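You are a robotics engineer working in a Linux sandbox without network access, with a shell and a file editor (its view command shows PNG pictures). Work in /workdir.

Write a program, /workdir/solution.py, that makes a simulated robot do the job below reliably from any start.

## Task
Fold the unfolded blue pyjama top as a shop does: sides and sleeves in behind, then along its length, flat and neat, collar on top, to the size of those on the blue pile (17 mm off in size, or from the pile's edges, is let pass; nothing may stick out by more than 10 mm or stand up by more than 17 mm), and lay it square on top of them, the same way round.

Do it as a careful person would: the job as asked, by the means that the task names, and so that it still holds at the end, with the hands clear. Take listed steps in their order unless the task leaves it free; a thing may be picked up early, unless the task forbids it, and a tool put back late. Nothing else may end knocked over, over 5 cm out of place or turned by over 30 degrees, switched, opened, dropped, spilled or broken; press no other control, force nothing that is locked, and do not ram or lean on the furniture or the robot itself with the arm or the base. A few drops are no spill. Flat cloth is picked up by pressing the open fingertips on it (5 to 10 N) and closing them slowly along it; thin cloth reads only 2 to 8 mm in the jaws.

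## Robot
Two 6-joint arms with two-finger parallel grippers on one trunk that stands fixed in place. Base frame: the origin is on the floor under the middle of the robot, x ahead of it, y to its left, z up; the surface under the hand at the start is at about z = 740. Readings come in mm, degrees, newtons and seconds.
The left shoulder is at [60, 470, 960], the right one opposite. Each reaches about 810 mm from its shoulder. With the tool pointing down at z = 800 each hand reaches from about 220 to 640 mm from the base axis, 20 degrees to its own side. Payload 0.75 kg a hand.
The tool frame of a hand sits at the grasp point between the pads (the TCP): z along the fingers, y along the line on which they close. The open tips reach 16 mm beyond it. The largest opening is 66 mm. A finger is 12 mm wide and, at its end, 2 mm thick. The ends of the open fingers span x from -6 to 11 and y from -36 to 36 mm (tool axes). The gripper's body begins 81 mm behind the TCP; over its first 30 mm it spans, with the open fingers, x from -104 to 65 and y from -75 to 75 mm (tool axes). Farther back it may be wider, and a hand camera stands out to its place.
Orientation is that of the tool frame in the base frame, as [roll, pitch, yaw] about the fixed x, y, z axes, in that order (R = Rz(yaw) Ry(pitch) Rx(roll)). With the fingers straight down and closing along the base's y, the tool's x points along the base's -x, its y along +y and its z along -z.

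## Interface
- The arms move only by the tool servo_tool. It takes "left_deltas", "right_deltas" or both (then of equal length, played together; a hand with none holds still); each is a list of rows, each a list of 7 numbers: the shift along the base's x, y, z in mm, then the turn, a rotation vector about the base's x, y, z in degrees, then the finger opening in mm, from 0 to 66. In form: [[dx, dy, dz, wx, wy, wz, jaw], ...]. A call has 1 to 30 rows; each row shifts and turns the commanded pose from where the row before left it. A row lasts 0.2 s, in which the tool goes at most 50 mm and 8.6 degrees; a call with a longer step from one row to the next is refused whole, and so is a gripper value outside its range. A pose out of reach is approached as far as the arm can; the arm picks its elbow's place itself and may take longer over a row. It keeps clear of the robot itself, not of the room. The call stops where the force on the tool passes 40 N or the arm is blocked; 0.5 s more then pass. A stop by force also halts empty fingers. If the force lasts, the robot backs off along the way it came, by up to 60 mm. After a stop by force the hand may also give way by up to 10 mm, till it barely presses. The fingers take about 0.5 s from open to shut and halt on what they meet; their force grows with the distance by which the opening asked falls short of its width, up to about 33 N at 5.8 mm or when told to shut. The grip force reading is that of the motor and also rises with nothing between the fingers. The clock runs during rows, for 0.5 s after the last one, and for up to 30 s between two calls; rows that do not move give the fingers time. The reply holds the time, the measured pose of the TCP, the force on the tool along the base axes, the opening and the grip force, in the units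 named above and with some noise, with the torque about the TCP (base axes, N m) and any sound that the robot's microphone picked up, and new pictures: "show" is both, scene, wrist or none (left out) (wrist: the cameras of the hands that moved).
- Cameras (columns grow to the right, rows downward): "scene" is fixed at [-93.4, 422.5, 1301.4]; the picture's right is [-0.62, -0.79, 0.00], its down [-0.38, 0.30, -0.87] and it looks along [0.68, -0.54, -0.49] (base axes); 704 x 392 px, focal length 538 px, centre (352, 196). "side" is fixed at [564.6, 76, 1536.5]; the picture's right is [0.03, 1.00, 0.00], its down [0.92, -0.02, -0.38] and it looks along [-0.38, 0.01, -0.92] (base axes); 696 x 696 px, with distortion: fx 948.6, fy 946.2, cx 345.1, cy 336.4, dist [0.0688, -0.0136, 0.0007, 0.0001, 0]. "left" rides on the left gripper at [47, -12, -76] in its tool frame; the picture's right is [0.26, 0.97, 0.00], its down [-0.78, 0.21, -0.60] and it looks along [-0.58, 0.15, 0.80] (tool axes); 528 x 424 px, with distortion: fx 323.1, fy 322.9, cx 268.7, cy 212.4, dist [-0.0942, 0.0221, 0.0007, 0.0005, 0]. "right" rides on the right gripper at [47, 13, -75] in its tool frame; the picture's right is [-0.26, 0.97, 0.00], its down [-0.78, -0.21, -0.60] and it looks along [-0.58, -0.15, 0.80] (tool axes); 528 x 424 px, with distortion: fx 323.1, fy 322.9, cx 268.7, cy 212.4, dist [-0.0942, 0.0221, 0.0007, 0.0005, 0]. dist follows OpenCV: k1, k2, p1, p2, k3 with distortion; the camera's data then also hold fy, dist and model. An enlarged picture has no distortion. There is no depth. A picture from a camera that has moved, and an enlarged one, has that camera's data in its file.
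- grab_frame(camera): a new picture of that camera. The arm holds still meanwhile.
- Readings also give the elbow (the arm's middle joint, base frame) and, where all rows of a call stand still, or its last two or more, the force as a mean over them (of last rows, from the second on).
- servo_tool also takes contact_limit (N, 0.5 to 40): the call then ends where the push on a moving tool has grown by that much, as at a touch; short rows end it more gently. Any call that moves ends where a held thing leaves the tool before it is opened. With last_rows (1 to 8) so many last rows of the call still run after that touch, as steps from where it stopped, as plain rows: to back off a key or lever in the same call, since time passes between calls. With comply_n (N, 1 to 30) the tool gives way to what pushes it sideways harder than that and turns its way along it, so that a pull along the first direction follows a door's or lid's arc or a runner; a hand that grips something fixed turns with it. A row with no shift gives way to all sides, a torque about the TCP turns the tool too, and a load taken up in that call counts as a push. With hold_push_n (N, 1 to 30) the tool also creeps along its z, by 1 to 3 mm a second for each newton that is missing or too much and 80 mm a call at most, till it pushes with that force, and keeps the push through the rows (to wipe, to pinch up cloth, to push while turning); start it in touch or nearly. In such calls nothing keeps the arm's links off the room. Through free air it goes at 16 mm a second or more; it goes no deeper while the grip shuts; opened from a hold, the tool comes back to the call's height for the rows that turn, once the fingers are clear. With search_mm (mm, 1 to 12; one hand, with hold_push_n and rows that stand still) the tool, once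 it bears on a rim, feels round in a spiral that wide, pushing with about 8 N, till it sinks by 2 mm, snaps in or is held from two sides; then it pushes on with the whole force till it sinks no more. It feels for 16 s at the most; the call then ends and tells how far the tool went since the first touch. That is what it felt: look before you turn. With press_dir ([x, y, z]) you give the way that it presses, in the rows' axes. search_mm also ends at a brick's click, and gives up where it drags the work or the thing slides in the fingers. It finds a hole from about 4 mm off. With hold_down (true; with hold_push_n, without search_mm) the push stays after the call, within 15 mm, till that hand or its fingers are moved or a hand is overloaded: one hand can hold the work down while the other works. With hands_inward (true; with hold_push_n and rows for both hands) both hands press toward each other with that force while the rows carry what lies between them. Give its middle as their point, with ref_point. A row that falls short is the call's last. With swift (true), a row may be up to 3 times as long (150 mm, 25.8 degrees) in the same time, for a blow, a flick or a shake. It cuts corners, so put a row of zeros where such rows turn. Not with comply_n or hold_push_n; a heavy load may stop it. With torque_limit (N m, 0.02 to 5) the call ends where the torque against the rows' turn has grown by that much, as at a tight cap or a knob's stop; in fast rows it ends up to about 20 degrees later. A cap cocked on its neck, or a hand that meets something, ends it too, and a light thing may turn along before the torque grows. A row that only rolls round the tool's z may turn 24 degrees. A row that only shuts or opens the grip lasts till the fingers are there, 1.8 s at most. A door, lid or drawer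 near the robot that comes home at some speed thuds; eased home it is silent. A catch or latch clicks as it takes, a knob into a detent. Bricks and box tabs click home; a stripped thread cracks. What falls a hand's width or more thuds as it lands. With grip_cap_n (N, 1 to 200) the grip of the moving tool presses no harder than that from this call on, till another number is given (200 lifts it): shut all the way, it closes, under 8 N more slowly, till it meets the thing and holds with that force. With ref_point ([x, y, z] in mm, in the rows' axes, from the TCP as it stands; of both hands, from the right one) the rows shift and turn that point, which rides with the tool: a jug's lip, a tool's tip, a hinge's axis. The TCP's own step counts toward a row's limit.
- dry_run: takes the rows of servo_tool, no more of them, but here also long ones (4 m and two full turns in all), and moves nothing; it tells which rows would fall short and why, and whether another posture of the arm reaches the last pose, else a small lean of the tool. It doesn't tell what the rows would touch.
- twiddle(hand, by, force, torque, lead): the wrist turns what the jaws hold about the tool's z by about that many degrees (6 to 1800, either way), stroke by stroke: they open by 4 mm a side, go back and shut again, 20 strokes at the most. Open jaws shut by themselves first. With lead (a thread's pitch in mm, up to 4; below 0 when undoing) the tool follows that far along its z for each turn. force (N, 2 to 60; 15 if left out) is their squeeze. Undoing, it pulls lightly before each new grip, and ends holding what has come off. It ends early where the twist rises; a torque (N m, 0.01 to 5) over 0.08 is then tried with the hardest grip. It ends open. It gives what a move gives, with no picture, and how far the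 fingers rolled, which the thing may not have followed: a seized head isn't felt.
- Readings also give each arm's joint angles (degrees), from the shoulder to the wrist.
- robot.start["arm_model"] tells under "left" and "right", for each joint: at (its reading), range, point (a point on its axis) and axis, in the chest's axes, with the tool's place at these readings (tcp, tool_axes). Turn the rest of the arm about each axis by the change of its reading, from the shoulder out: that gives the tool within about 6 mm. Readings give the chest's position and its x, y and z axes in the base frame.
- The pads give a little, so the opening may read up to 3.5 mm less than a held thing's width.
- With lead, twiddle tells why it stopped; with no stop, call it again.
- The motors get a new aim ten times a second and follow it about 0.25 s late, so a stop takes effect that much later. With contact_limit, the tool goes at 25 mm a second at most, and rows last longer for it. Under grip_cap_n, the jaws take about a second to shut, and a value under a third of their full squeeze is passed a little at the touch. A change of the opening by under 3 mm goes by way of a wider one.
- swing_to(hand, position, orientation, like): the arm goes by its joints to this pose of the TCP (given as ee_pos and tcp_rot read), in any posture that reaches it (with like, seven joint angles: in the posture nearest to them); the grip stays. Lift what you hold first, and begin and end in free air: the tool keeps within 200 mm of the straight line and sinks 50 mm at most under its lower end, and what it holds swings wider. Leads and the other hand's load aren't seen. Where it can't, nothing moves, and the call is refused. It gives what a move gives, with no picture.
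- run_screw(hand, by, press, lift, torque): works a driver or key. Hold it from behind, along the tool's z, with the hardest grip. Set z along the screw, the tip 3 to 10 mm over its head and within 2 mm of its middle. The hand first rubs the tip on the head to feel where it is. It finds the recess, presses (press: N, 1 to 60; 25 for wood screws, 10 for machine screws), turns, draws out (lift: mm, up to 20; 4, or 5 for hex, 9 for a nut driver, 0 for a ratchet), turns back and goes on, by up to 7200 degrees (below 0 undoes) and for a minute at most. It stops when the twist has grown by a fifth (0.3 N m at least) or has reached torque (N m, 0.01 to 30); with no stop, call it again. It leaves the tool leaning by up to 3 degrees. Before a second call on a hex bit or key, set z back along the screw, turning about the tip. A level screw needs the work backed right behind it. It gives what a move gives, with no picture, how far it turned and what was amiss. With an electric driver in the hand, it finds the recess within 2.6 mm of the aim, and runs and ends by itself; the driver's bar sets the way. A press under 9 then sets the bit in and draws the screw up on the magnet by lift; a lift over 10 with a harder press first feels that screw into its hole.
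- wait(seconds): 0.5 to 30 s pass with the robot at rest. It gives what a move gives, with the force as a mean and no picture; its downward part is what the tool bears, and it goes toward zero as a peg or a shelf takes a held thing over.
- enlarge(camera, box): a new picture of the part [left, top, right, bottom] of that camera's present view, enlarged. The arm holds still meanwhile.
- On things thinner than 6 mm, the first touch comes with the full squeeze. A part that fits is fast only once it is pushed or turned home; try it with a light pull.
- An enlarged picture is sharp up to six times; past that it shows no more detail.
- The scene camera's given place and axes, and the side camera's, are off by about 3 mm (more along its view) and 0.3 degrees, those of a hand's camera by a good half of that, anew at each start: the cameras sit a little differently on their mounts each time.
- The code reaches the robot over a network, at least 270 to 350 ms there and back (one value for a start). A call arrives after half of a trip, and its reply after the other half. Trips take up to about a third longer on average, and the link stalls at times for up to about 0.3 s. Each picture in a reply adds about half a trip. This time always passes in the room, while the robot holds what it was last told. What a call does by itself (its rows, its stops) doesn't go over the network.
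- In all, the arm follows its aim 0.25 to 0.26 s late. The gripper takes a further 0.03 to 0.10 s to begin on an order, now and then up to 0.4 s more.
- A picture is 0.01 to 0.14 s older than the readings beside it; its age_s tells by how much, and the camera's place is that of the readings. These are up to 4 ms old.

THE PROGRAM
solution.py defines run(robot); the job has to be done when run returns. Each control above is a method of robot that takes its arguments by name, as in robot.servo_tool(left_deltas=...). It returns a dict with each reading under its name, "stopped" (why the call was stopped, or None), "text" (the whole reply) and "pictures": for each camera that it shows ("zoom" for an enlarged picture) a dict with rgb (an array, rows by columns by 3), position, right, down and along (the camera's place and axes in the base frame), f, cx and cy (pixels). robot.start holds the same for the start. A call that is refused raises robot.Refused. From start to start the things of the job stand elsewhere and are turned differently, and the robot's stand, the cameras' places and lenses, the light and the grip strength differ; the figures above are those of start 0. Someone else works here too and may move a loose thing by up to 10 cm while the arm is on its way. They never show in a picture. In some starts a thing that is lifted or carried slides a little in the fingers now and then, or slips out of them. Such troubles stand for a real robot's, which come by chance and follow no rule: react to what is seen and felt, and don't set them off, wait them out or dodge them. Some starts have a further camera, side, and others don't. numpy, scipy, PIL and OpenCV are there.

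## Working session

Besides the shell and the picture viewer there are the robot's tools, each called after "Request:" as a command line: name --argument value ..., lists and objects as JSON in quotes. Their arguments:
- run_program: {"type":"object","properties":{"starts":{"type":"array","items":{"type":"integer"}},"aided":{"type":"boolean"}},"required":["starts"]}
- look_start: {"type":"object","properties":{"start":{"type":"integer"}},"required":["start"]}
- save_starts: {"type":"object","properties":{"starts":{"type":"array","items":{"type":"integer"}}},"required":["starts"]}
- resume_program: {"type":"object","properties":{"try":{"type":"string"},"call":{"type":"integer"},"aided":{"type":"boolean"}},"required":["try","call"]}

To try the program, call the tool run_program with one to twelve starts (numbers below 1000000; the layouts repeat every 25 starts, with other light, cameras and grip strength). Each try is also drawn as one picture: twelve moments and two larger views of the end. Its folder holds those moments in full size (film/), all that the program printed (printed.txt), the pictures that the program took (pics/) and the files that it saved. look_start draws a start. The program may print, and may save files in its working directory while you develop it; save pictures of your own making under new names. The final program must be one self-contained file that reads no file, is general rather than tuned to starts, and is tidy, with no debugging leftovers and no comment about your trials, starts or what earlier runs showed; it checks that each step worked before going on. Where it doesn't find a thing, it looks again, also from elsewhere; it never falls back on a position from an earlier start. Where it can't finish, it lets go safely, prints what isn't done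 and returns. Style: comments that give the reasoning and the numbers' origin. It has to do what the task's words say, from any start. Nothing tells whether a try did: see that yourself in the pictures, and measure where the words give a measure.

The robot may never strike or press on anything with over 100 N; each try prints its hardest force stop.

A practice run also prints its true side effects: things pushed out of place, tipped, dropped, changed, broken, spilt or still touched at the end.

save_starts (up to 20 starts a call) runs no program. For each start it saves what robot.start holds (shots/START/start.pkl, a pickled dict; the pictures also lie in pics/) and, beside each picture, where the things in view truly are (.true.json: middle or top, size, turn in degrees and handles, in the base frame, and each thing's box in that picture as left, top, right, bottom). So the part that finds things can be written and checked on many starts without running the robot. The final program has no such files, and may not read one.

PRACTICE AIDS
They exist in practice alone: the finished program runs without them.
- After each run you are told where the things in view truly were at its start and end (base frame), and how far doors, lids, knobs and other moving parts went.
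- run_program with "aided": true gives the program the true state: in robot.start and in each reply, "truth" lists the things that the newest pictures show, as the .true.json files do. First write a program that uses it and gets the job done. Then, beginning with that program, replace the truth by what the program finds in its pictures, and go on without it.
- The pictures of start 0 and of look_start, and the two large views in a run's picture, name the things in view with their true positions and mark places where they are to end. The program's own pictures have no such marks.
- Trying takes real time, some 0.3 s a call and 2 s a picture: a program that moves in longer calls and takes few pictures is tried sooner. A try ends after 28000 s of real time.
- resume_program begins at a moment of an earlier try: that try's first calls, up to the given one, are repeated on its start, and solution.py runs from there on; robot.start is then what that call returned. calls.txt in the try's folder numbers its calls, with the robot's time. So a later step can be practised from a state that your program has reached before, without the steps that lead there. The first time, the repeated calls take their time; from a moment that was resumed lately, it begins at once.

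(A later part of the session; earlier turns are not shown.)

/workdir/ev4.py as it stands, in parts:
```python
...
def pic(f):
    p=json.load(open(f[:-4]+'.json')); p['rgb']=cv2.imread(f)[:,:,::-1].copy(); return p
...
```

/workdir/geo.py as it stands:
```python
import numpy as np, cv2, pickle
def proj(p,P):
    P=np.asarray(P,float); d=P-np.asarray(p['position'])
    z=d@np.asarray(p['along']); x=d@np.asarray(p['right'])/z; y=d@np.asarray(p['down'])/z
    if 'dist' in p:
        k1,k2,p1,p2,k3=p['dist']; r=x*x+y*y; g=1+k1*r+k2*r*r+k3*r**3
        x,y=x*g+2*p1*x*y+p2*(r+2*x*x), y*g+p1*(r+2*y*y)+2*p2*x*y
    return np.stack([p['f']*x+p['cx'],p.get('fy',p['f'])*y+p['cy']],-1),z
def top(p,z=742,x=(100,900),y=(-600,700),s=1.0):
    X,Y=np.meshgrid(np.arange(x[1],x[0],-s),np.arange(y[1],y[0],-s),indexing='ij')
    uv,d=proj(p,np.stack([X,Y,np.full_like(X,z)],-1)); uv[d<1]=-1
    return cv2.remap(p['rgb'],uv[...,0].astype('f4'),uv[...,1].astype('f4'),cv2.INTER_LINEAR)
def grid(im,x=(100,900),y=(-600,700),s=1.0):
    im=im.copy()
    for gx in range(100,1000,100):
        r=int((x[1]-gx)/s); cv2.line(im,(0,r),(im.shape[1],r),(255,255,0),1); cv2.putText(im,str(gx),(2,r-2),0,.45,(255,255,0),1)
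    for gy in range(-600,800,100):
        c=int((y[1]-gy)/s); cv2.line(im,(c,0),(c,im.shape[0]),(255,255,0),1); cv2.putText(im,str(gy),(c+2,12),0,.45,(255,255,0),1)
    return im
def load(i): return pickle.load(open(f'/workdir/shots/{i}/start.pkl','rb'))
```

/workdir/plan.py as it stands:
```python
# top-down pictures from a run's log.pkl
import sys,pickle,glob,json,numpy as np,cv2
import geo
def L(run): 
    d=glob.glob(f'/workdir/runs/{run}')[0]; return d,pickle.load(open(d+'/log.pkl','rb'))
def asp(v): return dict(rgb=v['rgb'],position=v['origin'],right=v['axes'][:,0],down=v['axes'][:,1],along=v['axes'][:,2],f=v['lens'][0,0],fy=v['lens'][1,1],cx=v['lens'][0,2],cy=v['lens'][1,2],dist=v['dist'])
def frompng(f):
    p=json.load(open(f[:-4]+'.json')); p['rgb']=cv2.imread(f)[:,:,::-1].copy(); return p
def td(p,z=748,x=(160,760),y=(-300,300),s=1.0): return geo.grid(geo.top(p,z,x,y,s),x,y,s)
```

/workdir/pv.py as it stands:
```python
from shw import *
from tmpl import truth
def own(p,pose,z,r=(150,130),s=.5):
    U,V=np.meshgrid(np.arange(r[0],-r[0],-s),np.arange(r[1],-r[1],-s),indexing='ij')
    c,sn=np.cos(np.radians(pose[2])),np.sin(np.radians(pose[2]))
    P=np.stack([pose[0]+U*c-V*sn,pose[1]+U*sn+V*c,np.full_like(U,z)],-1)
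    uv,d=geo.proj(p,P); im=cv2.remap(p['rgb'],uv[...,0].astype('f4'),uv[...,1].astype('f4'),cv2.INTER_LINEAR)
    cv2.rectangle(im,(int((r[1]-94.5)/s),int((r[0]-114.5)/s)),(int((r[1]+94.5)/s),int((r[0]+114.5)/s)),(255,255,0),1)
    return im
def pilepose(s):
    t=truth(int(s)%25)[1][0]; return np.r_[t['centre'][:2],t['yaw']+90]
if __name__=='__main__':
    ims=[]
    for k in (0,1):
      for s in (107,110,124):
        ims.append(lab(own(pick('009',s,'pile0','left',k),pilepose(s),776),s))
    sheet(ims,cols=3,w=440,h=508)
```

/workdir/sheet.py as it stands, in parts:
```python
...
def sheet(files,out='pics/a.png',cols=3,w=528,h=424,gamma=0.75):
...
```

Request:
run_program --starts '[937,938,939,940,941,942,943,944,945,946,947,948]'

```text
start 937: the program ran to its end; ended at 182 s after 80 calls; force stops 0; side effects: none; picture: runs/040_start937/film.png
truly, at the start (base frame, mm): unfolded blue pyjama top middle [409.0, -23.0, 742.0], its own corners (two of the hem, then the upper outer ends) [[626.0, 163.0, 742.0], [654.0, -169.0, 742.0], [315.0, -284.0, 743.0], [273.0, 219.0, 743.0]], the middle of its top edge [207.0, -40.0, 742.0], 100% lying open; folded blue pyjama top middle [327.0, 446.0, 771.0], turned -105.0 degrees; folded blue pyjama top middle [325.0, 448.0, 750.0], turned -107.0 degrees
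truly, at the end (base frame, mm): unfolded blue pyjama top middle [312.0, 450.0, 793.0], its own corners (two of the hem, then the upper outer ends) [[414.0, 498.0, 788.0], [368.0, 356.0, 787.0], [356.0, 474.0, 790.0], [322.0, 401.0, 787.0]], the middle of its top edge [415.0, 408.0, 783.0], 29% lying open; folded blue pyjama top middle [327.0, 446.0, 771.0], turned -105.0 degrees; folded blue pyjama top middle [325.0, 448.0, 750.0], turned -107.0 degrees; parcel leaflet middle [591.0, 470.0, 873.0], turned 90.0 degrees
truly, parts that move: small brown box back top flap turns from 90 (shut) to 0 (open) degrees: 0 at the start, 0 to 0 on the way, 0 at the end; small brown box right top flap turns from 90 (shut) to 0 (open) degrees: -0 at the start, -0 to -0 on the way, -0 at the end; small brown box front top flap turns from 90 (shut) to 0 (open) degrees: 0 at the start, 0 to 0 on the way, 0 at the end; small brown box back wall turns from 90 (shut) to 0 (open) degrees: 178 at the start, 178 to 178 on the way, 178 at the end; small brown box left top flap turns from 90 (shut) to 0 (open) degrees: 0 at the start, 0 to 0 on the way, 0 at the end; small brown box left wall turns from 90 (shut) to 0 (open) degrees: 2 at the start, 2 to 2 on the way, 2 at the end; small brown box back bottom flap turns from 90 (shut) to 0 (open) degrees: 0 at the start, 0 to 0 on the way, 0 at the end; small brown box left bottom flap turns from 90 (shut) to 0 (open) degrees: 0 at the start, 0 to 0 on the way, 0 at the end
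The folded top lies on the pile: it measures 225 by 191 mm, its edges within 8 mm of the pile's.

start 938: the program ran to its end; ended at 169 s after 74 calls; force stops 0; side effects: none; picture: runs/040_start938/film.png
truly, at the start (base frame, mm): unfolded blue pyjama top middle [432.0, -38.0, 742.0], its own corners (two of the hem, then the upper outer ends) [[629.0, 168.0, 742.0], [690.0, -159.0, 742.0], [366.0, -307.0, 743.0], [273.0, 189.0, 743.0]], the middle of its top edge [233.0, -75.0, 742.0], 100% lying open; folded blue pyjama top middle [342.0, 403.0, 771.0], turned -95.0 degrees; folded blue pyjama top middle [340.0, 402.0, 750.0], turned -97.0 degrees
truly, at the end (base frame, mm): unfolded blue pyjama top middle [332.0, 403.0, 793.0], its own corners (two of the hem, then the upper outer ends) [[424.0, 467.0, 787.0], [404.0, 316.0, 787.0], [385.0, 441.0, 799.0], [355.0, 349.0, 793.0]], the middle of its top edge [439.0, 374.0, 783.0], 28% lying open; folded blue pyjama top middle [342.0, 403.0, 771.0], turned -95.0 degrees; folded blue pyjama top middle [340.0, 402.0, 750.0], turned -97.0 degrees; parcel leaflet middle [591.0, 470.0, 873.0], turned 90.0 degrees
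truly, parts that move: small brown box back top flap turns from 90 (shut) to 0 (open) degrees: 0 at the start, 0 to 0 on the way, 0 at the end; small brown box right top flap turns from 90 (shut) to 0 (open) degrees: -0 at the start, -0 to -0 on the way, -0 at the end; small brown box front top flap turns from 90 (shut) to 0 (open) degrees: 0 at the start, 0 to 0 on the way, 0 at the end; small brown box left top flap turns from 90 (shut) to 0 (open) degrees: 0 at the start, 0 to 0 on the way, 0 at the end; small brown box left wall turns from 90 (shut) to 0 (open) degrees: 2 at the start, 2 to 2 on the way, 2 at the end; small brown box back wall turns from 90 (shut) to 0 (open) degrees: 178 at the start, 178 to 178 on the way, 178 at the end; small brown box left bottom flap turns from 90 (shut) to 0 (open) degrees: 0 at the start, 0 to 0 on the way, 0 at the end; small brown box back bottom flap turns from 90 (shut) to 0 (open) degrees: 0 at the start, 0 to 0 on the way, 0 at the end
The folded top lies on the pile: it measures 224 by 187 mm, its edges within 10 mm of the pile's.

start 939: the program ran to its end; ended at 165 s after 74 calls; force stops 0; side effects: none; picture: runs/040_start939/film.png
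truly, at the start (base frame, mm): unfolded blue pyjama top middle [474.0, -83.0, 742.0], its own corners (two of the hem, then the upper outer ends) [[715.0, 70.0, 742.0], [695.0, -262.0, 742.0], [345.0, -328.0, 743.0], [374.0, 176.0, 743.0]], the middle of its top edge [271.0, -71.0, 742.0], 100% lying open; folded blue pyjama top middle [348.0, 359.0, 771.0], turned -86.0 degrees; folded blue pyjama top middle [349.0, 364.0, 750.0], turned -88.0 degrees
truly, at the end (base frame, mm): unfolded blue pyjama top middle [334.0, 363.0, 793.0], its own corners (two of the hem, then the upper outer ends) [[416.0, 433.0, 786.0], [410.0, 288.0, 787.0], [377.0, 410.0, 795.0], [368.0, 314.0, 794.0]], the middle of its top edge [445.0, 354.0, 783.0], 28% lying open; folded blue pyjama top middle [348.0, 359.0, 771.0], turned -86.0 degrees; folded blue pyjama top middle [349.0, 364.0, 750.0], turned -88.0 degrees; parcel leaflet middle [641.0, 420.0, 873.0], turned 90.0 degrees
truly, parts that move: small brown box back top flap turns from 90 (shut) to 0 (open) degrees: 0 at the start, 0 to 0 on the way, 0 at the end; small brown box front top flap turns from 90 (shut) to 0 (open) degrees: 0 at the start, 0 to 0 on the way, 0 at the end; small brown box left top flap turns from 90 (shut) to 0 (open) degrees: 0 at the start, 0 to 0 on the way, 0 at the end; small brown box back wall turns from 90 (shut) to 0 (open) degrees: 178 at the start, 178 to 178 on the way, 178 at the end; small brown box left wall turns from 90 (shut) to 0 (open) degrees: 2 at the start, 2 to 2 on the way, 2 at the end; small brown box back bottom flap turns from 90 (shut) to 0 (open) degrees: 0 at the start, 0 to 0 on the way, 0 at the end; small brown box left bottom flap turns from 90 (shut) to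 0 (open) degrees: 0 at the start, 0 to 0 on the way, 0 at the end
The folded top lies on the pile: it measures 226 by 188 mm, its edges within 11 mm of the pile's.

start 940: the program ran to its end; ended at 198 s after 90 calls; force stops 0; side effects: none; picture: runs/040_start940/film.png
truly, at the start (base frame, mm): unfolded blue pyjama top middle [429.0, -21.0, 742.0], its own corners (two of the hem, then the upper outer ends) [[633.0, 179.0, 742.0], [683.0, -150.0, 742.0], [354.0, -288.0, 743.0], [277.0, 211.0, 743.0]], the middle of its top edge [228.0, -52.0, 742.0], 100% lying open; folded blue pyjama top middle [330.0, 440.0, 771.0], turned -83.0 degrees; folded blue pyjama top middle [330.0, 447.0, 750.0], turned -85.0 degrees
truly, at the end (base frame, mm): unfolded blue pyjama top middle [307.0, 438.0, 793.0], its own corners (two of the hem, then the upper outer ends) [[385.0, 518.0, 787.0], [389.0, 375.0, 787.0], [363.0, 462.0, 787.0], [336.0, 384.0, 802.0]], the middle of its top edge [414.0, 443.0, 783.0], 28% lying open; folded blue pyjama top middle [330.0, 440.0, 771.0], turned -83.0 degrees; parcel leaflet middle [591.0, 470.0, 873.0], turned 90.0 degrees
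truly, parts that move: small brown box back top flap turns from 90 (shut) to 0 (open) degrees: 0 at the start, 0 to 0 on the way, 0 at the end; small brown box right top flap turns from 90 (shut) to 0 (open) degrees: -0 at the start, -0 to -0 on the way, -0 at the end; small brown box front top flap turns from 90 (shut) to 0 (open) degrees: 0 at the start, 0 to 0 on the way, 0 at the end; small brown box left top flap turns from 90 (shut) to 0 (open) degrees: 0 at the start, 0 to 0 on the way, 0 at the end; small brown box back wall turns from 90 (shut) to 0 (open) degrees: 178 at the start, 178 to 178 on the way, 178 at the end; small brown box left wall turns from 90 (shut) to 0 (open) degrees: 2 at the start, 2 to 2 on the way, 2 at the end; small brown box back bottom flap turns from 90 (shut) to 0 (open) degrees: 0 at the start, 0 to 0 on the way, 0 at the end; small brown box left bottom flap turns from 90 (shut) to 0 (open) degrees: 0 at the start, 0 to 0 on the way, 0 at the end
The folded top lies on the pile: it measures 226 by 191 mm, its edges within 15 mm of the pile's.

start 941: the program ran to its end; ended at 171 s after 74 calls; force stops 0; side effects: none; picture: runs/040_start941/film.png
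truly, at the start (base frame, mm): unfolded blue pyjama top middle [432.0, 18.0, 742.0], its own corners (two of the hem, then the upper outer ends) [[633.0, 220.0, 742.0], [688.0, -109.0, 742.0], [360.0, -250.0, 743.0], [278.0, 248.0, 743.0]], the middle of its top edge [232.0, -15.0, 742.0], 100% lying open; folded blue pyjama top middle [329.0, 463.0, 771.0], turned -109.0 degrees; folded blue pyjama top middle [327.0, 468.0, 750.0], turned -111.0 degrees; parcel leaflet middle [592.0, 520.0, 873.0], turned 90.0 degrees
truly, at the end (base frame, mm): unfolded blue pyjama top middle [314.0, 467.0, 794.0], its own corners (two of the hem, then the upper outer ends) [[419.0, 505.0, 787.0], [369.0, 369.0, 787.0], [363.0, 499.0, 795.0], [316.0, 411.0, 792.0]], the middle of its top edge [416.0, 428.0, 783.0], 27% lying open; folded blue pyjama top middle [329.0, 463.0, 771.0], turned -109.0 degrees; folded blue pyjama top middle [327.0, 468.0, 750.0], turned -111.0 degrees; parcel leaflet middle [592.0, 520.0, 873.0], turned 90.0 degrees
truly, parts that move: small brown box back top flap turns from 90 (shut) to 0 (open) degrees: 0 at the start, 0 to 0 on the way, 0 at the end; small brown box front top flap turns from 90 (shut) to 0 (open) degrees: 0 at the start, 0 to 0 on the way, 0 at the end; small brown box right top flap turns from 90 (shut) to 0 (open) degrees: -0 at the start, -0 to -0 on the way, -0 at the end; small brown box left top flap turns from 90 (shut) to 0 (open) degrees: 0 at the start, 0 to 0 on the way, 0 at the end; small brown box left wall turns from 90 (shut) to 0 (open) degrees: 2 at the start, 2 to 2 on the way, 2 at the end; small brown box back wall turns from 90 (shut) to 0 (open) degrees: 178 at the start, 178 to 178 on the way, 178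 at the end; small brown box back bottom flap turns from 90 (shut) to 0 (open) degrees: 0 at the start, 0 to 0 on the way, 0 at the end; small brown box left bottom flap turns from 90 (shut) to 0 (open) degrees: 0 at the start, 0 to 0 on the way, 0 at the end
The folded top lies on the pile: it measures 221 by 182 mm, its edges within 9 mm of the pile's.

start 942: the program ran to its end; ended at 167 s after 74 calls; force stops 0; side effects: none; picture: runs/040_start942/film.png
truly, at the start (base frame, mm): unfolded blue pyjama top middle [423.0, -19.0, 742.0], its own corners (two of the hem, then the upper outer ends) [[626.0, 181.0, 742.0], [677.0, -148.0, 742.0], [348.0, -286.0, 743.0], [271.0, 212.0, 743.0]], the middle of its top edge [223.0, -50.0, 742.0], 100% lying open; folded blue pyjama top middle [336.0, 408.0, 771.0], turned -94.0 degrees; folded blue pyjama top middle [335.0, 408.0, 750.0], turned -96.0 degrees
truly, at the end (base frame, mm): unfolded blue pyjama top middle [323.0, 413.0, 793.0], its own corners (two of the hem, then the upper outer ends) [[415.0, 476.0, 787.0], [402.0, 334.0, 787.0], [370.0, 453.0, 795.0], [336.0, 359.0, 793.0]], the middle of its top edge [430.0, 390.0, 783.0], 28% lying open; folded blue pyjama top middle [336.0, 408.0, 771.0], turned -94.0 degrees; folded blue pyjama top middle [335.0, 408.0, 750.0], turned -96.0 degrees; parcel leaflet middle [591.0, 470.0, 873.0], turned 90.0 degrees
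truly, parts that move: small brown box back top flap turns from 90 (shut) to 0 (open) degrees: 0 at the start, 0 to 0 on the way, 0 at the end; small brown box right top flap turns from 90 (shut) to 0 (open) degrees: -0 at the start, -0 to -0 on the way, -0 at the end; small brown box front top flap turns from 90 (shut) to 0 (open) degrees: 0 at the start, 0 to 0 on the way, 0 at the end; small brown box back wall turns from 90 (shut) to 0 (open) degrees: 178 at the start, 178 to 178 on the way, 178 at the end; small brown box left top flap turns from 90 (shut) to 0 (open) degrees: 0 at the start, 0 to 0 on the way, 0 at the end; small brown box left wall turns from 90 (shut) to 0 (open) degrees: 2 at the start, 2 to 2 on the way, 2 at the end; small brown box back bottom flap turns from 90 (shut) to 0 (open) degrees: 0 at the start, 0 to 0 on the way, 0 at the end
The folded top lies on the pile: it measures 223 by 187 mm, its edges within 7 mm of the pile's.

start 943: the program ran to its end; ended at 166 s after 74 calls; force stops 0; side effects: none; picture: runs/040_start943/film.png
truly, at the start (base frame, mm): unfolded blue pyjama top middle [432.0, -21.0, 742.0], its own corners (two of the hem, then the upper outer ends) [[661.0, 148.0, 742.0], [665.0, -185.0, 742.0], [322.0, -274.0, 742.0], [314.0, 230.0, 743.0]], the middle of its top edge [229.0, -24.0, 742.0], 100% lying open; folded blue pyjama top middle [344.0, 369.0, 771.0], turned -88.0 degrees; folded blue pyjama top middle [343.0, 373.0, 750.0], turned -90.0 degrees; parcel leaflet middle [591.0, 470.0, 873.0], turned 90.0 degrees
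truly, at the end (base frame, mm): unfolded blue pyjama top middle [332.0, 371.0, 794.0], its own corners (two of the hem, then the upper outer ends) [[410.0, 439.0, 787.0], [416.0, 300.0, 787.0], [368.0, 429.0, 800.0], [365.0, 314.0, 799.0]], the middle of its top edge [437.0, 375.0, 783.0], 27% lying open; folded blue pyjama top middle [344.0, 370.0, 771.0], turned -88.0 degrees; folded blue pyjama top middle [342.0, 374.0, 750.0], turned -91.0 degrees; parcel leaflet middle [591.0, 470.0, 873.0], turned 90.0 degrees
truly, parts that move: small brown box back top flap turns from 90 (shut) to 0 (open) degrees: 0 at the start, 0 to 0 on the way, 0 at the end; small brown box right top flap turns from 90 (shut) to 0 (open) degrees: -0 at the start, -0 to -0 on the way, -0 at the end; small brown box front top flap turns from 90 (shut) to 0 (open) degrees: 0 at the start, 0 to 0 on the way, 0 at the end; small brown box left top flap turns from 90 (shut) to 0 (open) degrees: 0 at the start, 0 to 0 on the way, 0 at the end; small brown box back wall turns from 90 (shut) to 0 (open) degrees: 178 at the start, 178 to 178 on the way, 178 at the end; small brown box left wall turns from 90 (shut) to 0 (open) degrees: 2 at the start, 2 to 2 on the way, 2 at the end; small brown box back bottom flap turns from 90 (shut) to 0 (open) degrees: 0 at the start, 0 to 0 on the way, 0 at the end
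The folded top lies on the pile: it measures 220 by 185 mm, its edges within 6 mm of the pile's.

start 944: the program ran to its end; ended at 172 s after 74 calls; force stops 0; side effects: none; picture: runs/040_start944/film.png
truly, at the start (base frame, mm): unfolded blue pyjama top middle [441.0, -62.0, 742.0], its own corners (two of the hem, then the upper outer ends) [[645.0, 137.0, 742.0], [695.0, -192.0, 742.0], [365.0, -329.0, 743.0], [289.0, 170.0, 743.0]], the middle of its top edge [240.0, -93.0, 742.0], 100% lying open; folded blue pyjama top middle [394.0, 370.0, 771.0], turned -95.0 degrees; folded blue pyjama top middle [392.0, 369.0, 750.0], turned -98.0 degrees
truly, at the end (base frame, mm): unfolded blue pyjama top middle [382.0, 372.0, 793.0], its own corners (two of the hem, then the upper outer ends) [[481.0, 434.0, 791.0], [456.0, 285.0, 787.0], [433.0, 406.0, 798.0], [401.0, 321.0, 788.0]], the middle of its top edge [486.0, 348.0, 783.0], 28% lying open; folded blue pyjama top middle [394.0, 370.0, 771.0], turned -95.0 degrees; folded blue pyjama top middle [392.0, 369.0, 750.0], turned -98.0 degrees; parcel leaflet middle [641.0, 420.0, 873.0], turned 90.0 degrees
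truly, parts that move: small brown box left top flap turns from 90 (shut) to 0 (open) degrees: 0 at the start, 0 to 0 on the way, 0 at the end; small brown box front top flap turns from 90 (shut) to 0 (open) degrees: 0 at the start, 0 to 0 on the way, 0 at the end; small brown box back top flap turns from 90 (shut) to 0 (open) degrees: 0 at the start, 0 to 0 on the way, 0 at the end; small brown box right top flap turns from 90 (shut) to 0 (open) degrees: -0 at the start, -0 to -0 on the way, -0 at the end; small brown box back wall turns from 90 (shut) to 0 (open) degrees: 178 at the start, 178 to 178 on the way, 178 at the end; small brown box left wall turns from 90 (shut) to 0 (open) degrees: 2 at the start, 2 to 2 on the way, 2 at the end; small brown box back bottom flap turns from 90 (shut) to 0 (open) degrees: 0 at the start, 0 to 0 on the way, 0 at the end; small brown box left bottom flap turns from 90 (shut) to 0 (open) degrees: 0 at the start, 0 to 0 on the way, 0 at the end
The folded top lies on the pile: it measures 221 by 187 mm, its edges within 7 mm of the pile's.

start 945: the program ran to its end; ended at 172 s after 74 calls; force stops 0; side effects: none; picture: runs/040_start945/film.png
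truly, at the start (base frame, mm): unfolded blue pyjama top middle [415.0, -1.0, 742.0], its own corners (two of the hem, then the upper outer ends) [[628.0, 189.0, 742.0], [663.0, -142.0, 742.0], [327.0, -264.0, 743.0], [274.0, 238.0, 743.0]], the middle of its top edge [213.0, -22.0, 742.0], 100% lying open; folded blue pyjama top middle [326.0, 378.0, 771.0], turned -93.0 degrees; folded blue pyjama top middle [325.0, 378.0, 750.0], turned -96.0 degrees
truly, at the end (base frame, mm): unfolded blue pyjama top middle [309.0, 381.0, 794.0], its own corners (two of the hem, then the upper outer ends) [[398.0, 443.0, 783.0], [389.0, 298.0, 787.0], [355.0, 433.0, 800.0], [317.0, 336.0, 787.0]], the middle of its top edge [414.0, 367.0, 783.0], 26% lying open; folded blue pyjama top middle [326.0, 379.0, 771.0], turned -93.0 degrees; folded blue pyjama top middle [325.0, 379.0, 750.0], turned -96.0 degrees; parcel leaflet middle [591.0, 470.0, 873.0], turned 90.0 degrees
truly, parts that move: small brown box back top flap turns from 90 (shut) to 0 (open) degrees: 0 at the start, 0 to 0 on the way, 0 at the end; small brown box right top flap turns from 90 (shut) to 0 (open) degrees: -0 at the start, -0 to -0 on the way, -0 at the end; small brown box front top flap turns from 90 (shut) to 0 (open) degrees: 0 at the start, 0 to 0 on the way, 0 at the end; small brown box left top flap turns from 90 (shut) to 0 (open) degrees: 0 at the start, 0 to 0 on the way, 0 at the end; small brown box back wall turns from 90 (shut) to 0 (open) degrees: 178 at the start, 178 to 178 on the way, 178 at the end; small brown box left wall turns from 90 (shut) to 0 (open) degrees: 2 at the start, 2 to 2 on the way, 2 at the end; small brown box back bottom flap turns from 90 (shut) to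 0 (open) degrees: 0 at the start, 0 to 0 on the way, 0 at the end
The folded top lies on the pile: it measures 219 by 188 mm, its edges within 10 mm of the pile's.

start 946: the program ran to its end; ended at 170 s after 74 calls; force stops 0; side effects: none; picture: runs/040_start946/film.png
truly, at the start (base frame, mm): unfolded blue pyjama top middle [418.0, -24.0, 742.0], its own corners (two of the hem, then the upper outer ends) [[615.0, 182.0, 742.0], [676.0, -145.0, 742.0], [351.0, -293.0, 743.0], [259.0, 203.0, 743.0]], the middle of its top edge [219.0, -62.0, 742.0], 100% lying open; folded blue pyjama top middle [326.0, 403.0, 771.0], turned -81.0 degrees; folded blue pyjama top middle [326.0, 411.0, 750.0], turned -84.0 degrees
truly, at the end (base frame, mm): unfolded blue pyjama top middle [318.0, 399.0, 795.0], its own corners (two of the hem, then the upper outer ends) [[379.0, 479.0, 783.0], [409.0, 337.0, 790.0], [349.0, 459.0, 803.0], [356.0, 353.0, 794.0]], the middle of its top edge [423.0, 416.0, 783.0], 27% lying open; folded blue pyjama top middle [326.0, 403.0, 771.0], turned -81.0 degrees; folded blue pyjama top middle [326.0, 411.0, 750.0], turned -84.0 degrees; parcel leaflet middle [591.0, 470.0, 873.0], turned 90.0 degrees
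truly, parts that move: small brown box back top flap turns from 90 (shut) to 0 (open) degrees: 0 at the start, 0 to 0 on the way, 0 at the end; small brown box right top flap turns from 90 (shut) to 0 (open) degrees: -0 at the start, -0 to -0 on the way, -0 at the end; small brown box front top flap turns from 90 (shut) to 0 (open) degrees: 0 at the start, 0 to 0 on the way, 0 at the end; small brown box back wall turns from 90 (shut) to 0 (open) degrees: 178 at the start, 178 to 178 on the way, 178 at the end; small brown box left top flap turns from 90 (shut) to 0 (open) degrees: 0 at the start, 0 to 0 on the way, 0 at the end; small brown box left wall turns from 90 (shut) to 0 (open) degrees: 2 at the start, 2 to 2 on the way, 2 at the end; small brown box back bottom flap turns from 90 (shut) to 0 (open) degrees: 0 at the start, 0 to 0 on the way, 0 at the end
The folded top lies on the pile: it measures 218 by 184 mm, its edges within 4 mm of the pile's.

start 947: the program ran to its end; ended at 168 s after 74 calls; force stops 0; side effects: none; picture: runs/040_start947/film.png
truly, at the start (base frame, mm): unfolded blue pyjama top middle [413.0, -42.0, 742.0], its own corners (two of the hem, then the upper outer ends) [[635.0, 138.0, 742.0], [653.0, -195.0, 742.0], [312.0, -300.0, 743.0], [285.0, 204.0, 743.0]], the middle of its top edge [210.0, -53.0, 742.0], 100% lying open; folded blue pyjama top middle [337.0, 385.0, 771.0], turned -84.0 degrees; folded blue pyjama top middle [337.0, 392.0, 750.0], turned -86.0 degrees
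truly, at the end (base frame, mm): unfolded blue pyjama top middle [323.0, 388.0, 794.0], its own corners (two of the hem, then the upper outer ends) [[401.0, 461.0, 788.0], [420.0, 317.0, 787.0], [354.0, 444.0, 798.0], [343.0, 347.0, 790.0]], the middle of its top edge [432.0, 402.0, 783.0], 27% lying open; folded blue pyjama top middle [337.0, 387.0, 771.0], turned -84.0 degrees; folded blue pyjama top middle [337.0, 394.0, 750.0], turned -87.0 degrees; parcel leaflet middle [591.0, 470.0, 873.0], turned 90.0 degrees
truly, parts that move: small brown box back top flap turns from 90 (shut) to 0 (open) degrees: 0 at the start, 0 to 0 on the way, 0 at the end; small brown box right top flap turns from 90 (shut) to 0 (open) degrees: -0 at the start, -0 to -0 on the way, -0 at the end; small brown box left top flap turns from 90 (shut) to 0 (open) degrees: 0 at the start, 0 to 0 on the way, 0 at the end; small brown box front top flap turns from 90 (shut) to 0 (open) degrees: 0 at the start, 0 to 0 on the way, 0 at the end; small brown box back wall turns from 90 (shut) to 0 (open) degrees: 178 at the start, 178 to 178 on the way, 178 at the end; small brown box left wall turns from 90 (shut) to 0 (open) degrees: 2 at the start, 2 to 2 on the way, 2 at the end; small brown box back bottom flap turns from 90 (shut) to 0 (open) degrees: 0 at the start, 0 to 0 on the way, 0 at the end; small brown box left bottom flap turns from 90 (shut) to 0 (open) degrees: 0 at the start, 0 to 0 on the way, 0 at the end
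The folded top lies on the pile: it measures 223 by 185 mm, its edges within 5 mm of the pile's.

start 948: the program ran to its end; ended at 168 s after 74 calls; force stops 0; side effects: none; picture: runs/040_start948/film.png
truly, at the start (base frame, mm): unfolded blue pyjama top middle [445.0, -57.0, 742.0], its own corners (two of the hem, then the upper outer ends) [[656.0, 135.0, 742.0], [694.0, -196.0, 742.0], [359.0, -320.0, 743.0], [302.0, 181.0, 743.0]], the middle of its top edge [243.0, -80.0, 742.0], 100% lying open; folded blue pyjama top middle [354.0, 350.0, 771.0], turned -87.0 degrees; folded blue pyjama top middle [354.0, 354.0, 750.0], turned -90.0 degrees
truly, at the end (base frame, mm): unfolded blue pyjama top middle [343.0, 351.0, 793.0], its own corners (two of the hem, then the upper outer ends) [[423.0, 424.0, 786.0], [430.0, 274.0, 787.0], [383.0, 407.0, 801.0], [367.0, 305.0, 787.0]], the middle of its top edge [453.0, 356.0, 783.0], 28% lying open; folded blue pyjama top middle [354.0, 350.0, 771.0], turned -87.0 degrees; folded blue pyjama top middle [354.0, 354.0, 750.0], turned -90.0 degrees; parcel leaflet middle [641.0, 420.0, 873.0], turned 90.0 degrees
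truly, parts that move: small brown box front top flap turns from 90 (shut) to 0 (open) degrees: 0 at the start, 0 to 0 on the way, 0 at the end; small brown box back top flap turns from 90 (shut) to 0 (open) degrees: 0 at the start, 0 to 0 on the way, 0 at the end; small brown box back wall turns from 90 (shut) to 0 (open) degrees: 178 at the start, 178 to 178 on the way, 178 at the end; small brown box left top flap turns from 90 (shut) to 0 (open) degrees: 0 at the start, 0 to 0 on the way, 0 at the end; small brown box left wall turns from 90 (shut) to 0 (open) degrees: 2 at the start, 2 to 2 on the way, 2 at the end; small brown box back bottom flap turns from 90 (shut) to 0 (open) degrees: 0 at the start, 0 to 0 on the way, 0 at the end
The folded top lies on the pile: it measures 225 by 193 mm, its edges within 4 mm of the pile's.
```

```bash
cd /workdir && python3 ev4.py 040; cat runs/040_start940/calls.txt | cut -c1-110 | sed -n '1,200p' | awk 'NR>=20' | head -75
```

```text
20 46.7 s servo_tool
21 48.4 s servo_tool
22 50.4 s servo_tool
23 51.7 s servo_tool
24 53.3 s servo_tool
25 56.8 s servo_tool
26 58.6 s servo_tool
27 60.1 s servo_tool
28 63.2 s servo_tool
29 65.4 s servo_tool
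30 66.3 s grab_frame
31 68.7 s servo_tool
32 70.2 s servo_tool
33 72.0 s servo_tool
34 74.8 s servo_tool
35 76.5 s servo_tool
36 79.6 s servo_tool
37 81.4 s servo_tool
38 82.9 s servo_tool
39 85.5 s servo_tool
40 87.2 s servo_tool
41 88.0 s grab_frame
42 92.5 s servo_tool
43 93.9 s servo_tool
44 95.9 s servo_tool
45 98.8 s servo_tool
46 100.4 s servo_tool
47 103.1 s servo_tool
48 104.0 s grab_frame
49 106.8 s servo_tool
50 108.3 s servo_tool
51 109.9 s servo_tool
52 111.8 s servo_tool
53 114.7 s servo_tool
54 120.1 s servo_tool
55 120.9 s grab_frame
56 123.9 s servo_tool
57 125.3 s servo_tool
58 128.0 s servo_tool
59 129.4 s servo_tool
60 132.1 s servo_tool
61 132.9 s grab_frame
62 134.6 s servo_tool
63 137.0 s servo_tool
64 140.7 s servo_tool
65 142.2 s servo_tool
66 144.2 s servo_tool
67 147.0 s servo_tool
68 149.1 s servo_tool
69 150.8 s servo_tool
70 153.4 s servo_tool
71 155.0 s servo_tool
72 157.4 s servo_tool
73 158.9 s servo_tool
74 160.6 s servo_tool
75 162.7 s servo_tool
76 166.5 s servo_tool
77 169.1 s servo_tool
78 170.4 s servo_tool
79 173.0 s servo_tool
80 174.5 s servo_tool
81 177.1 s servo_tool
82 179.0 s servo_tool
83 181.7 s servo_tool
84 183.1 s servo_tool
85 185.8 s servo_tool
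86 187.2 s servo_tool
87 190.0 s servo_tool
88 191.8 s servo_tool
89 194.5 s servo_tool
90 198.1 s servo_tool
```

View /workdir/pics/a.png

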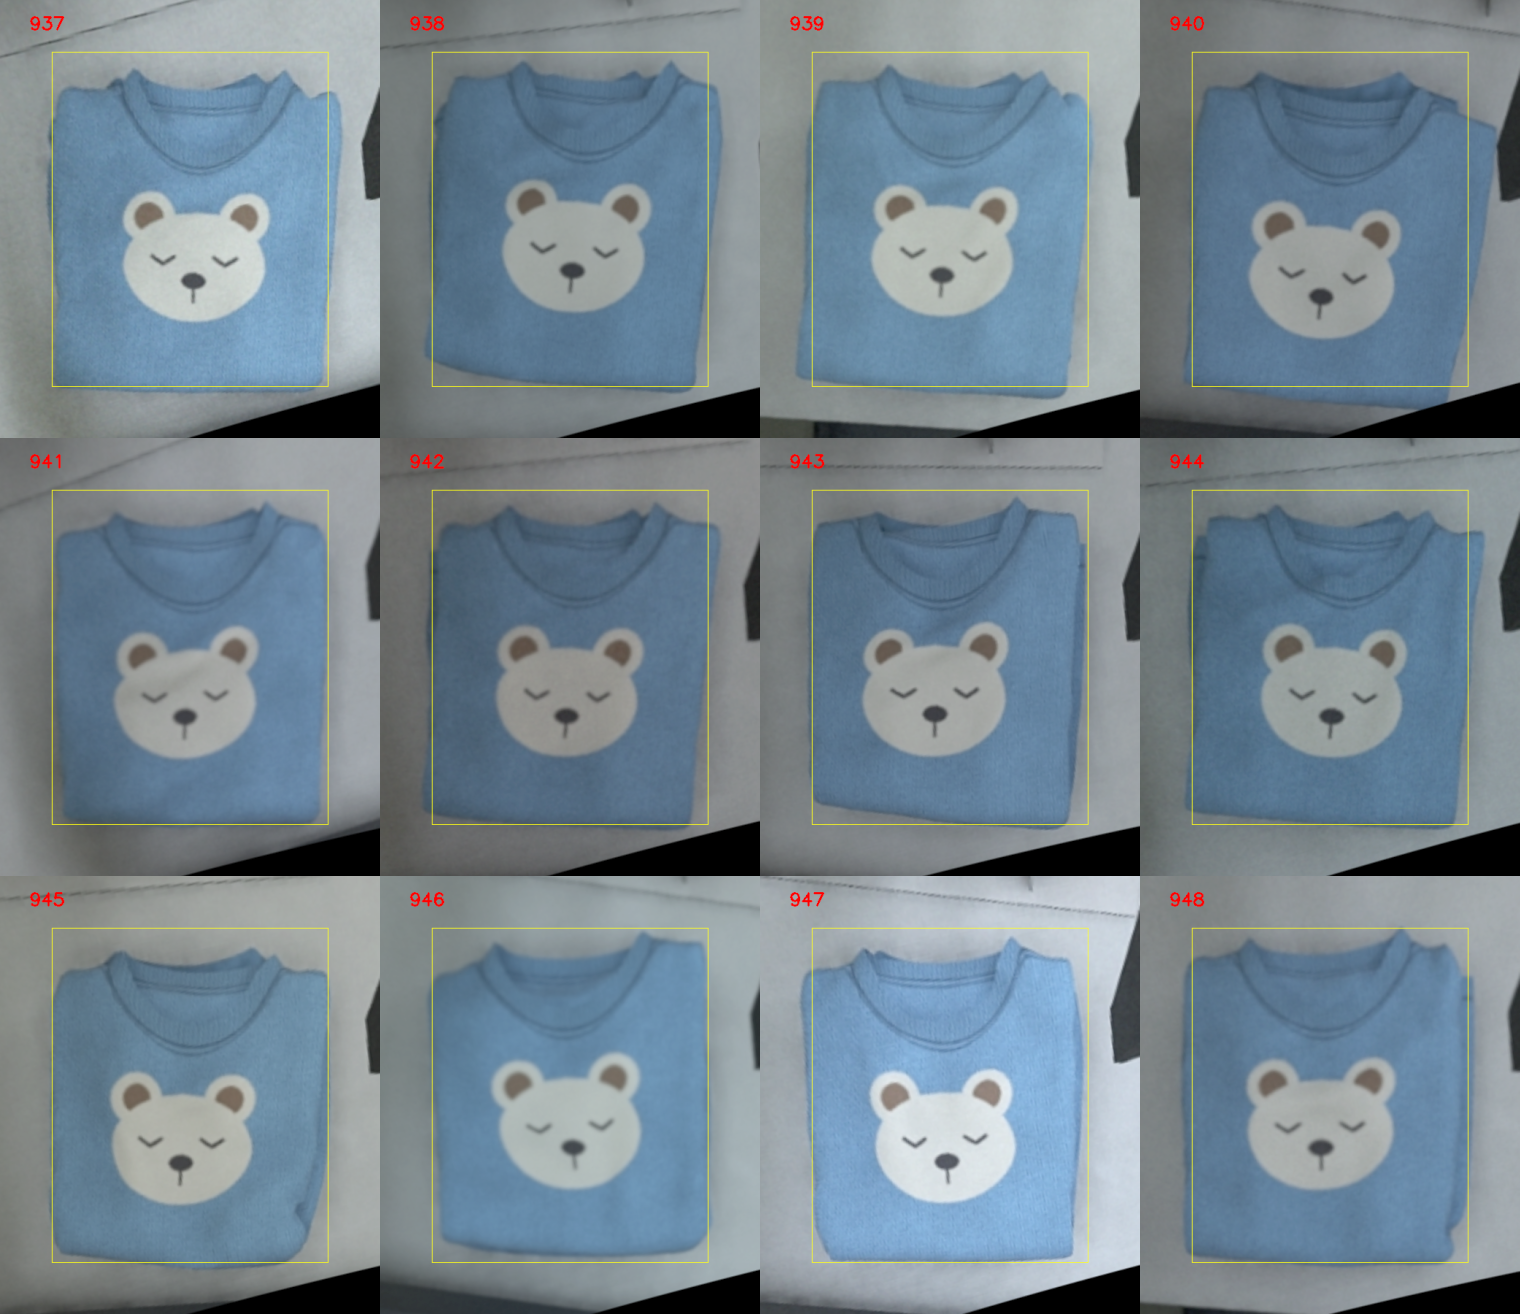

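```bash
cd /workdir && ls runs/040_start940/pics | grep png | tr '\n' ' '; cat > ev7.py <<'EOF'
from ev4 import *
from plan import td
ims=[]
for rs in sys.argv[1:]:
    fs=sorted(glob.glob(f'runs/{rs}/pics/*_side.png'))
    for f in fs[3:]:
        ims.append(lab(td(pic(f),z=750,s=1.1,x=(170,740),y=(-300,240)),rs[-3:]+' '+f.split('/')[-1][:3]))
sheet(ims,cols=5,w=360,h=380)
EOF
python3 ev7.py 040_start940 040_start937 039_start930
```

```text
000_left.png 000_right.png 000_scene.png 000_side.png 001_left.png 001_right.png 002_left.png 002_right.png 003_left.png 003_right.png 005_left.png 006_left.png 006_right.png 006_scene.png 011_left.png 011_right.png 011_scene.png 012_side.png 013_left.png 013_right.png 013_scene.png 018_left.png 018_right.png 018_scene.png 019_side.png 021_left.png 021_right.png 036_left.png 036_right.png 036_scene.png 037_side.png 039_right.png 050_left.png 050_right.png 050_scene.png 051_side.png 054_left.png 054_right.png 059_left.png 059_right.png 059_scene.png 060_side.png 067_left.png 067_right.png 067_scene.png 068_side.png 074_left.png 074_right.png 074_scene.png 075_side.png 077_left.png 080_left.png 085_left.png 086_left.png 110_left.png 
```

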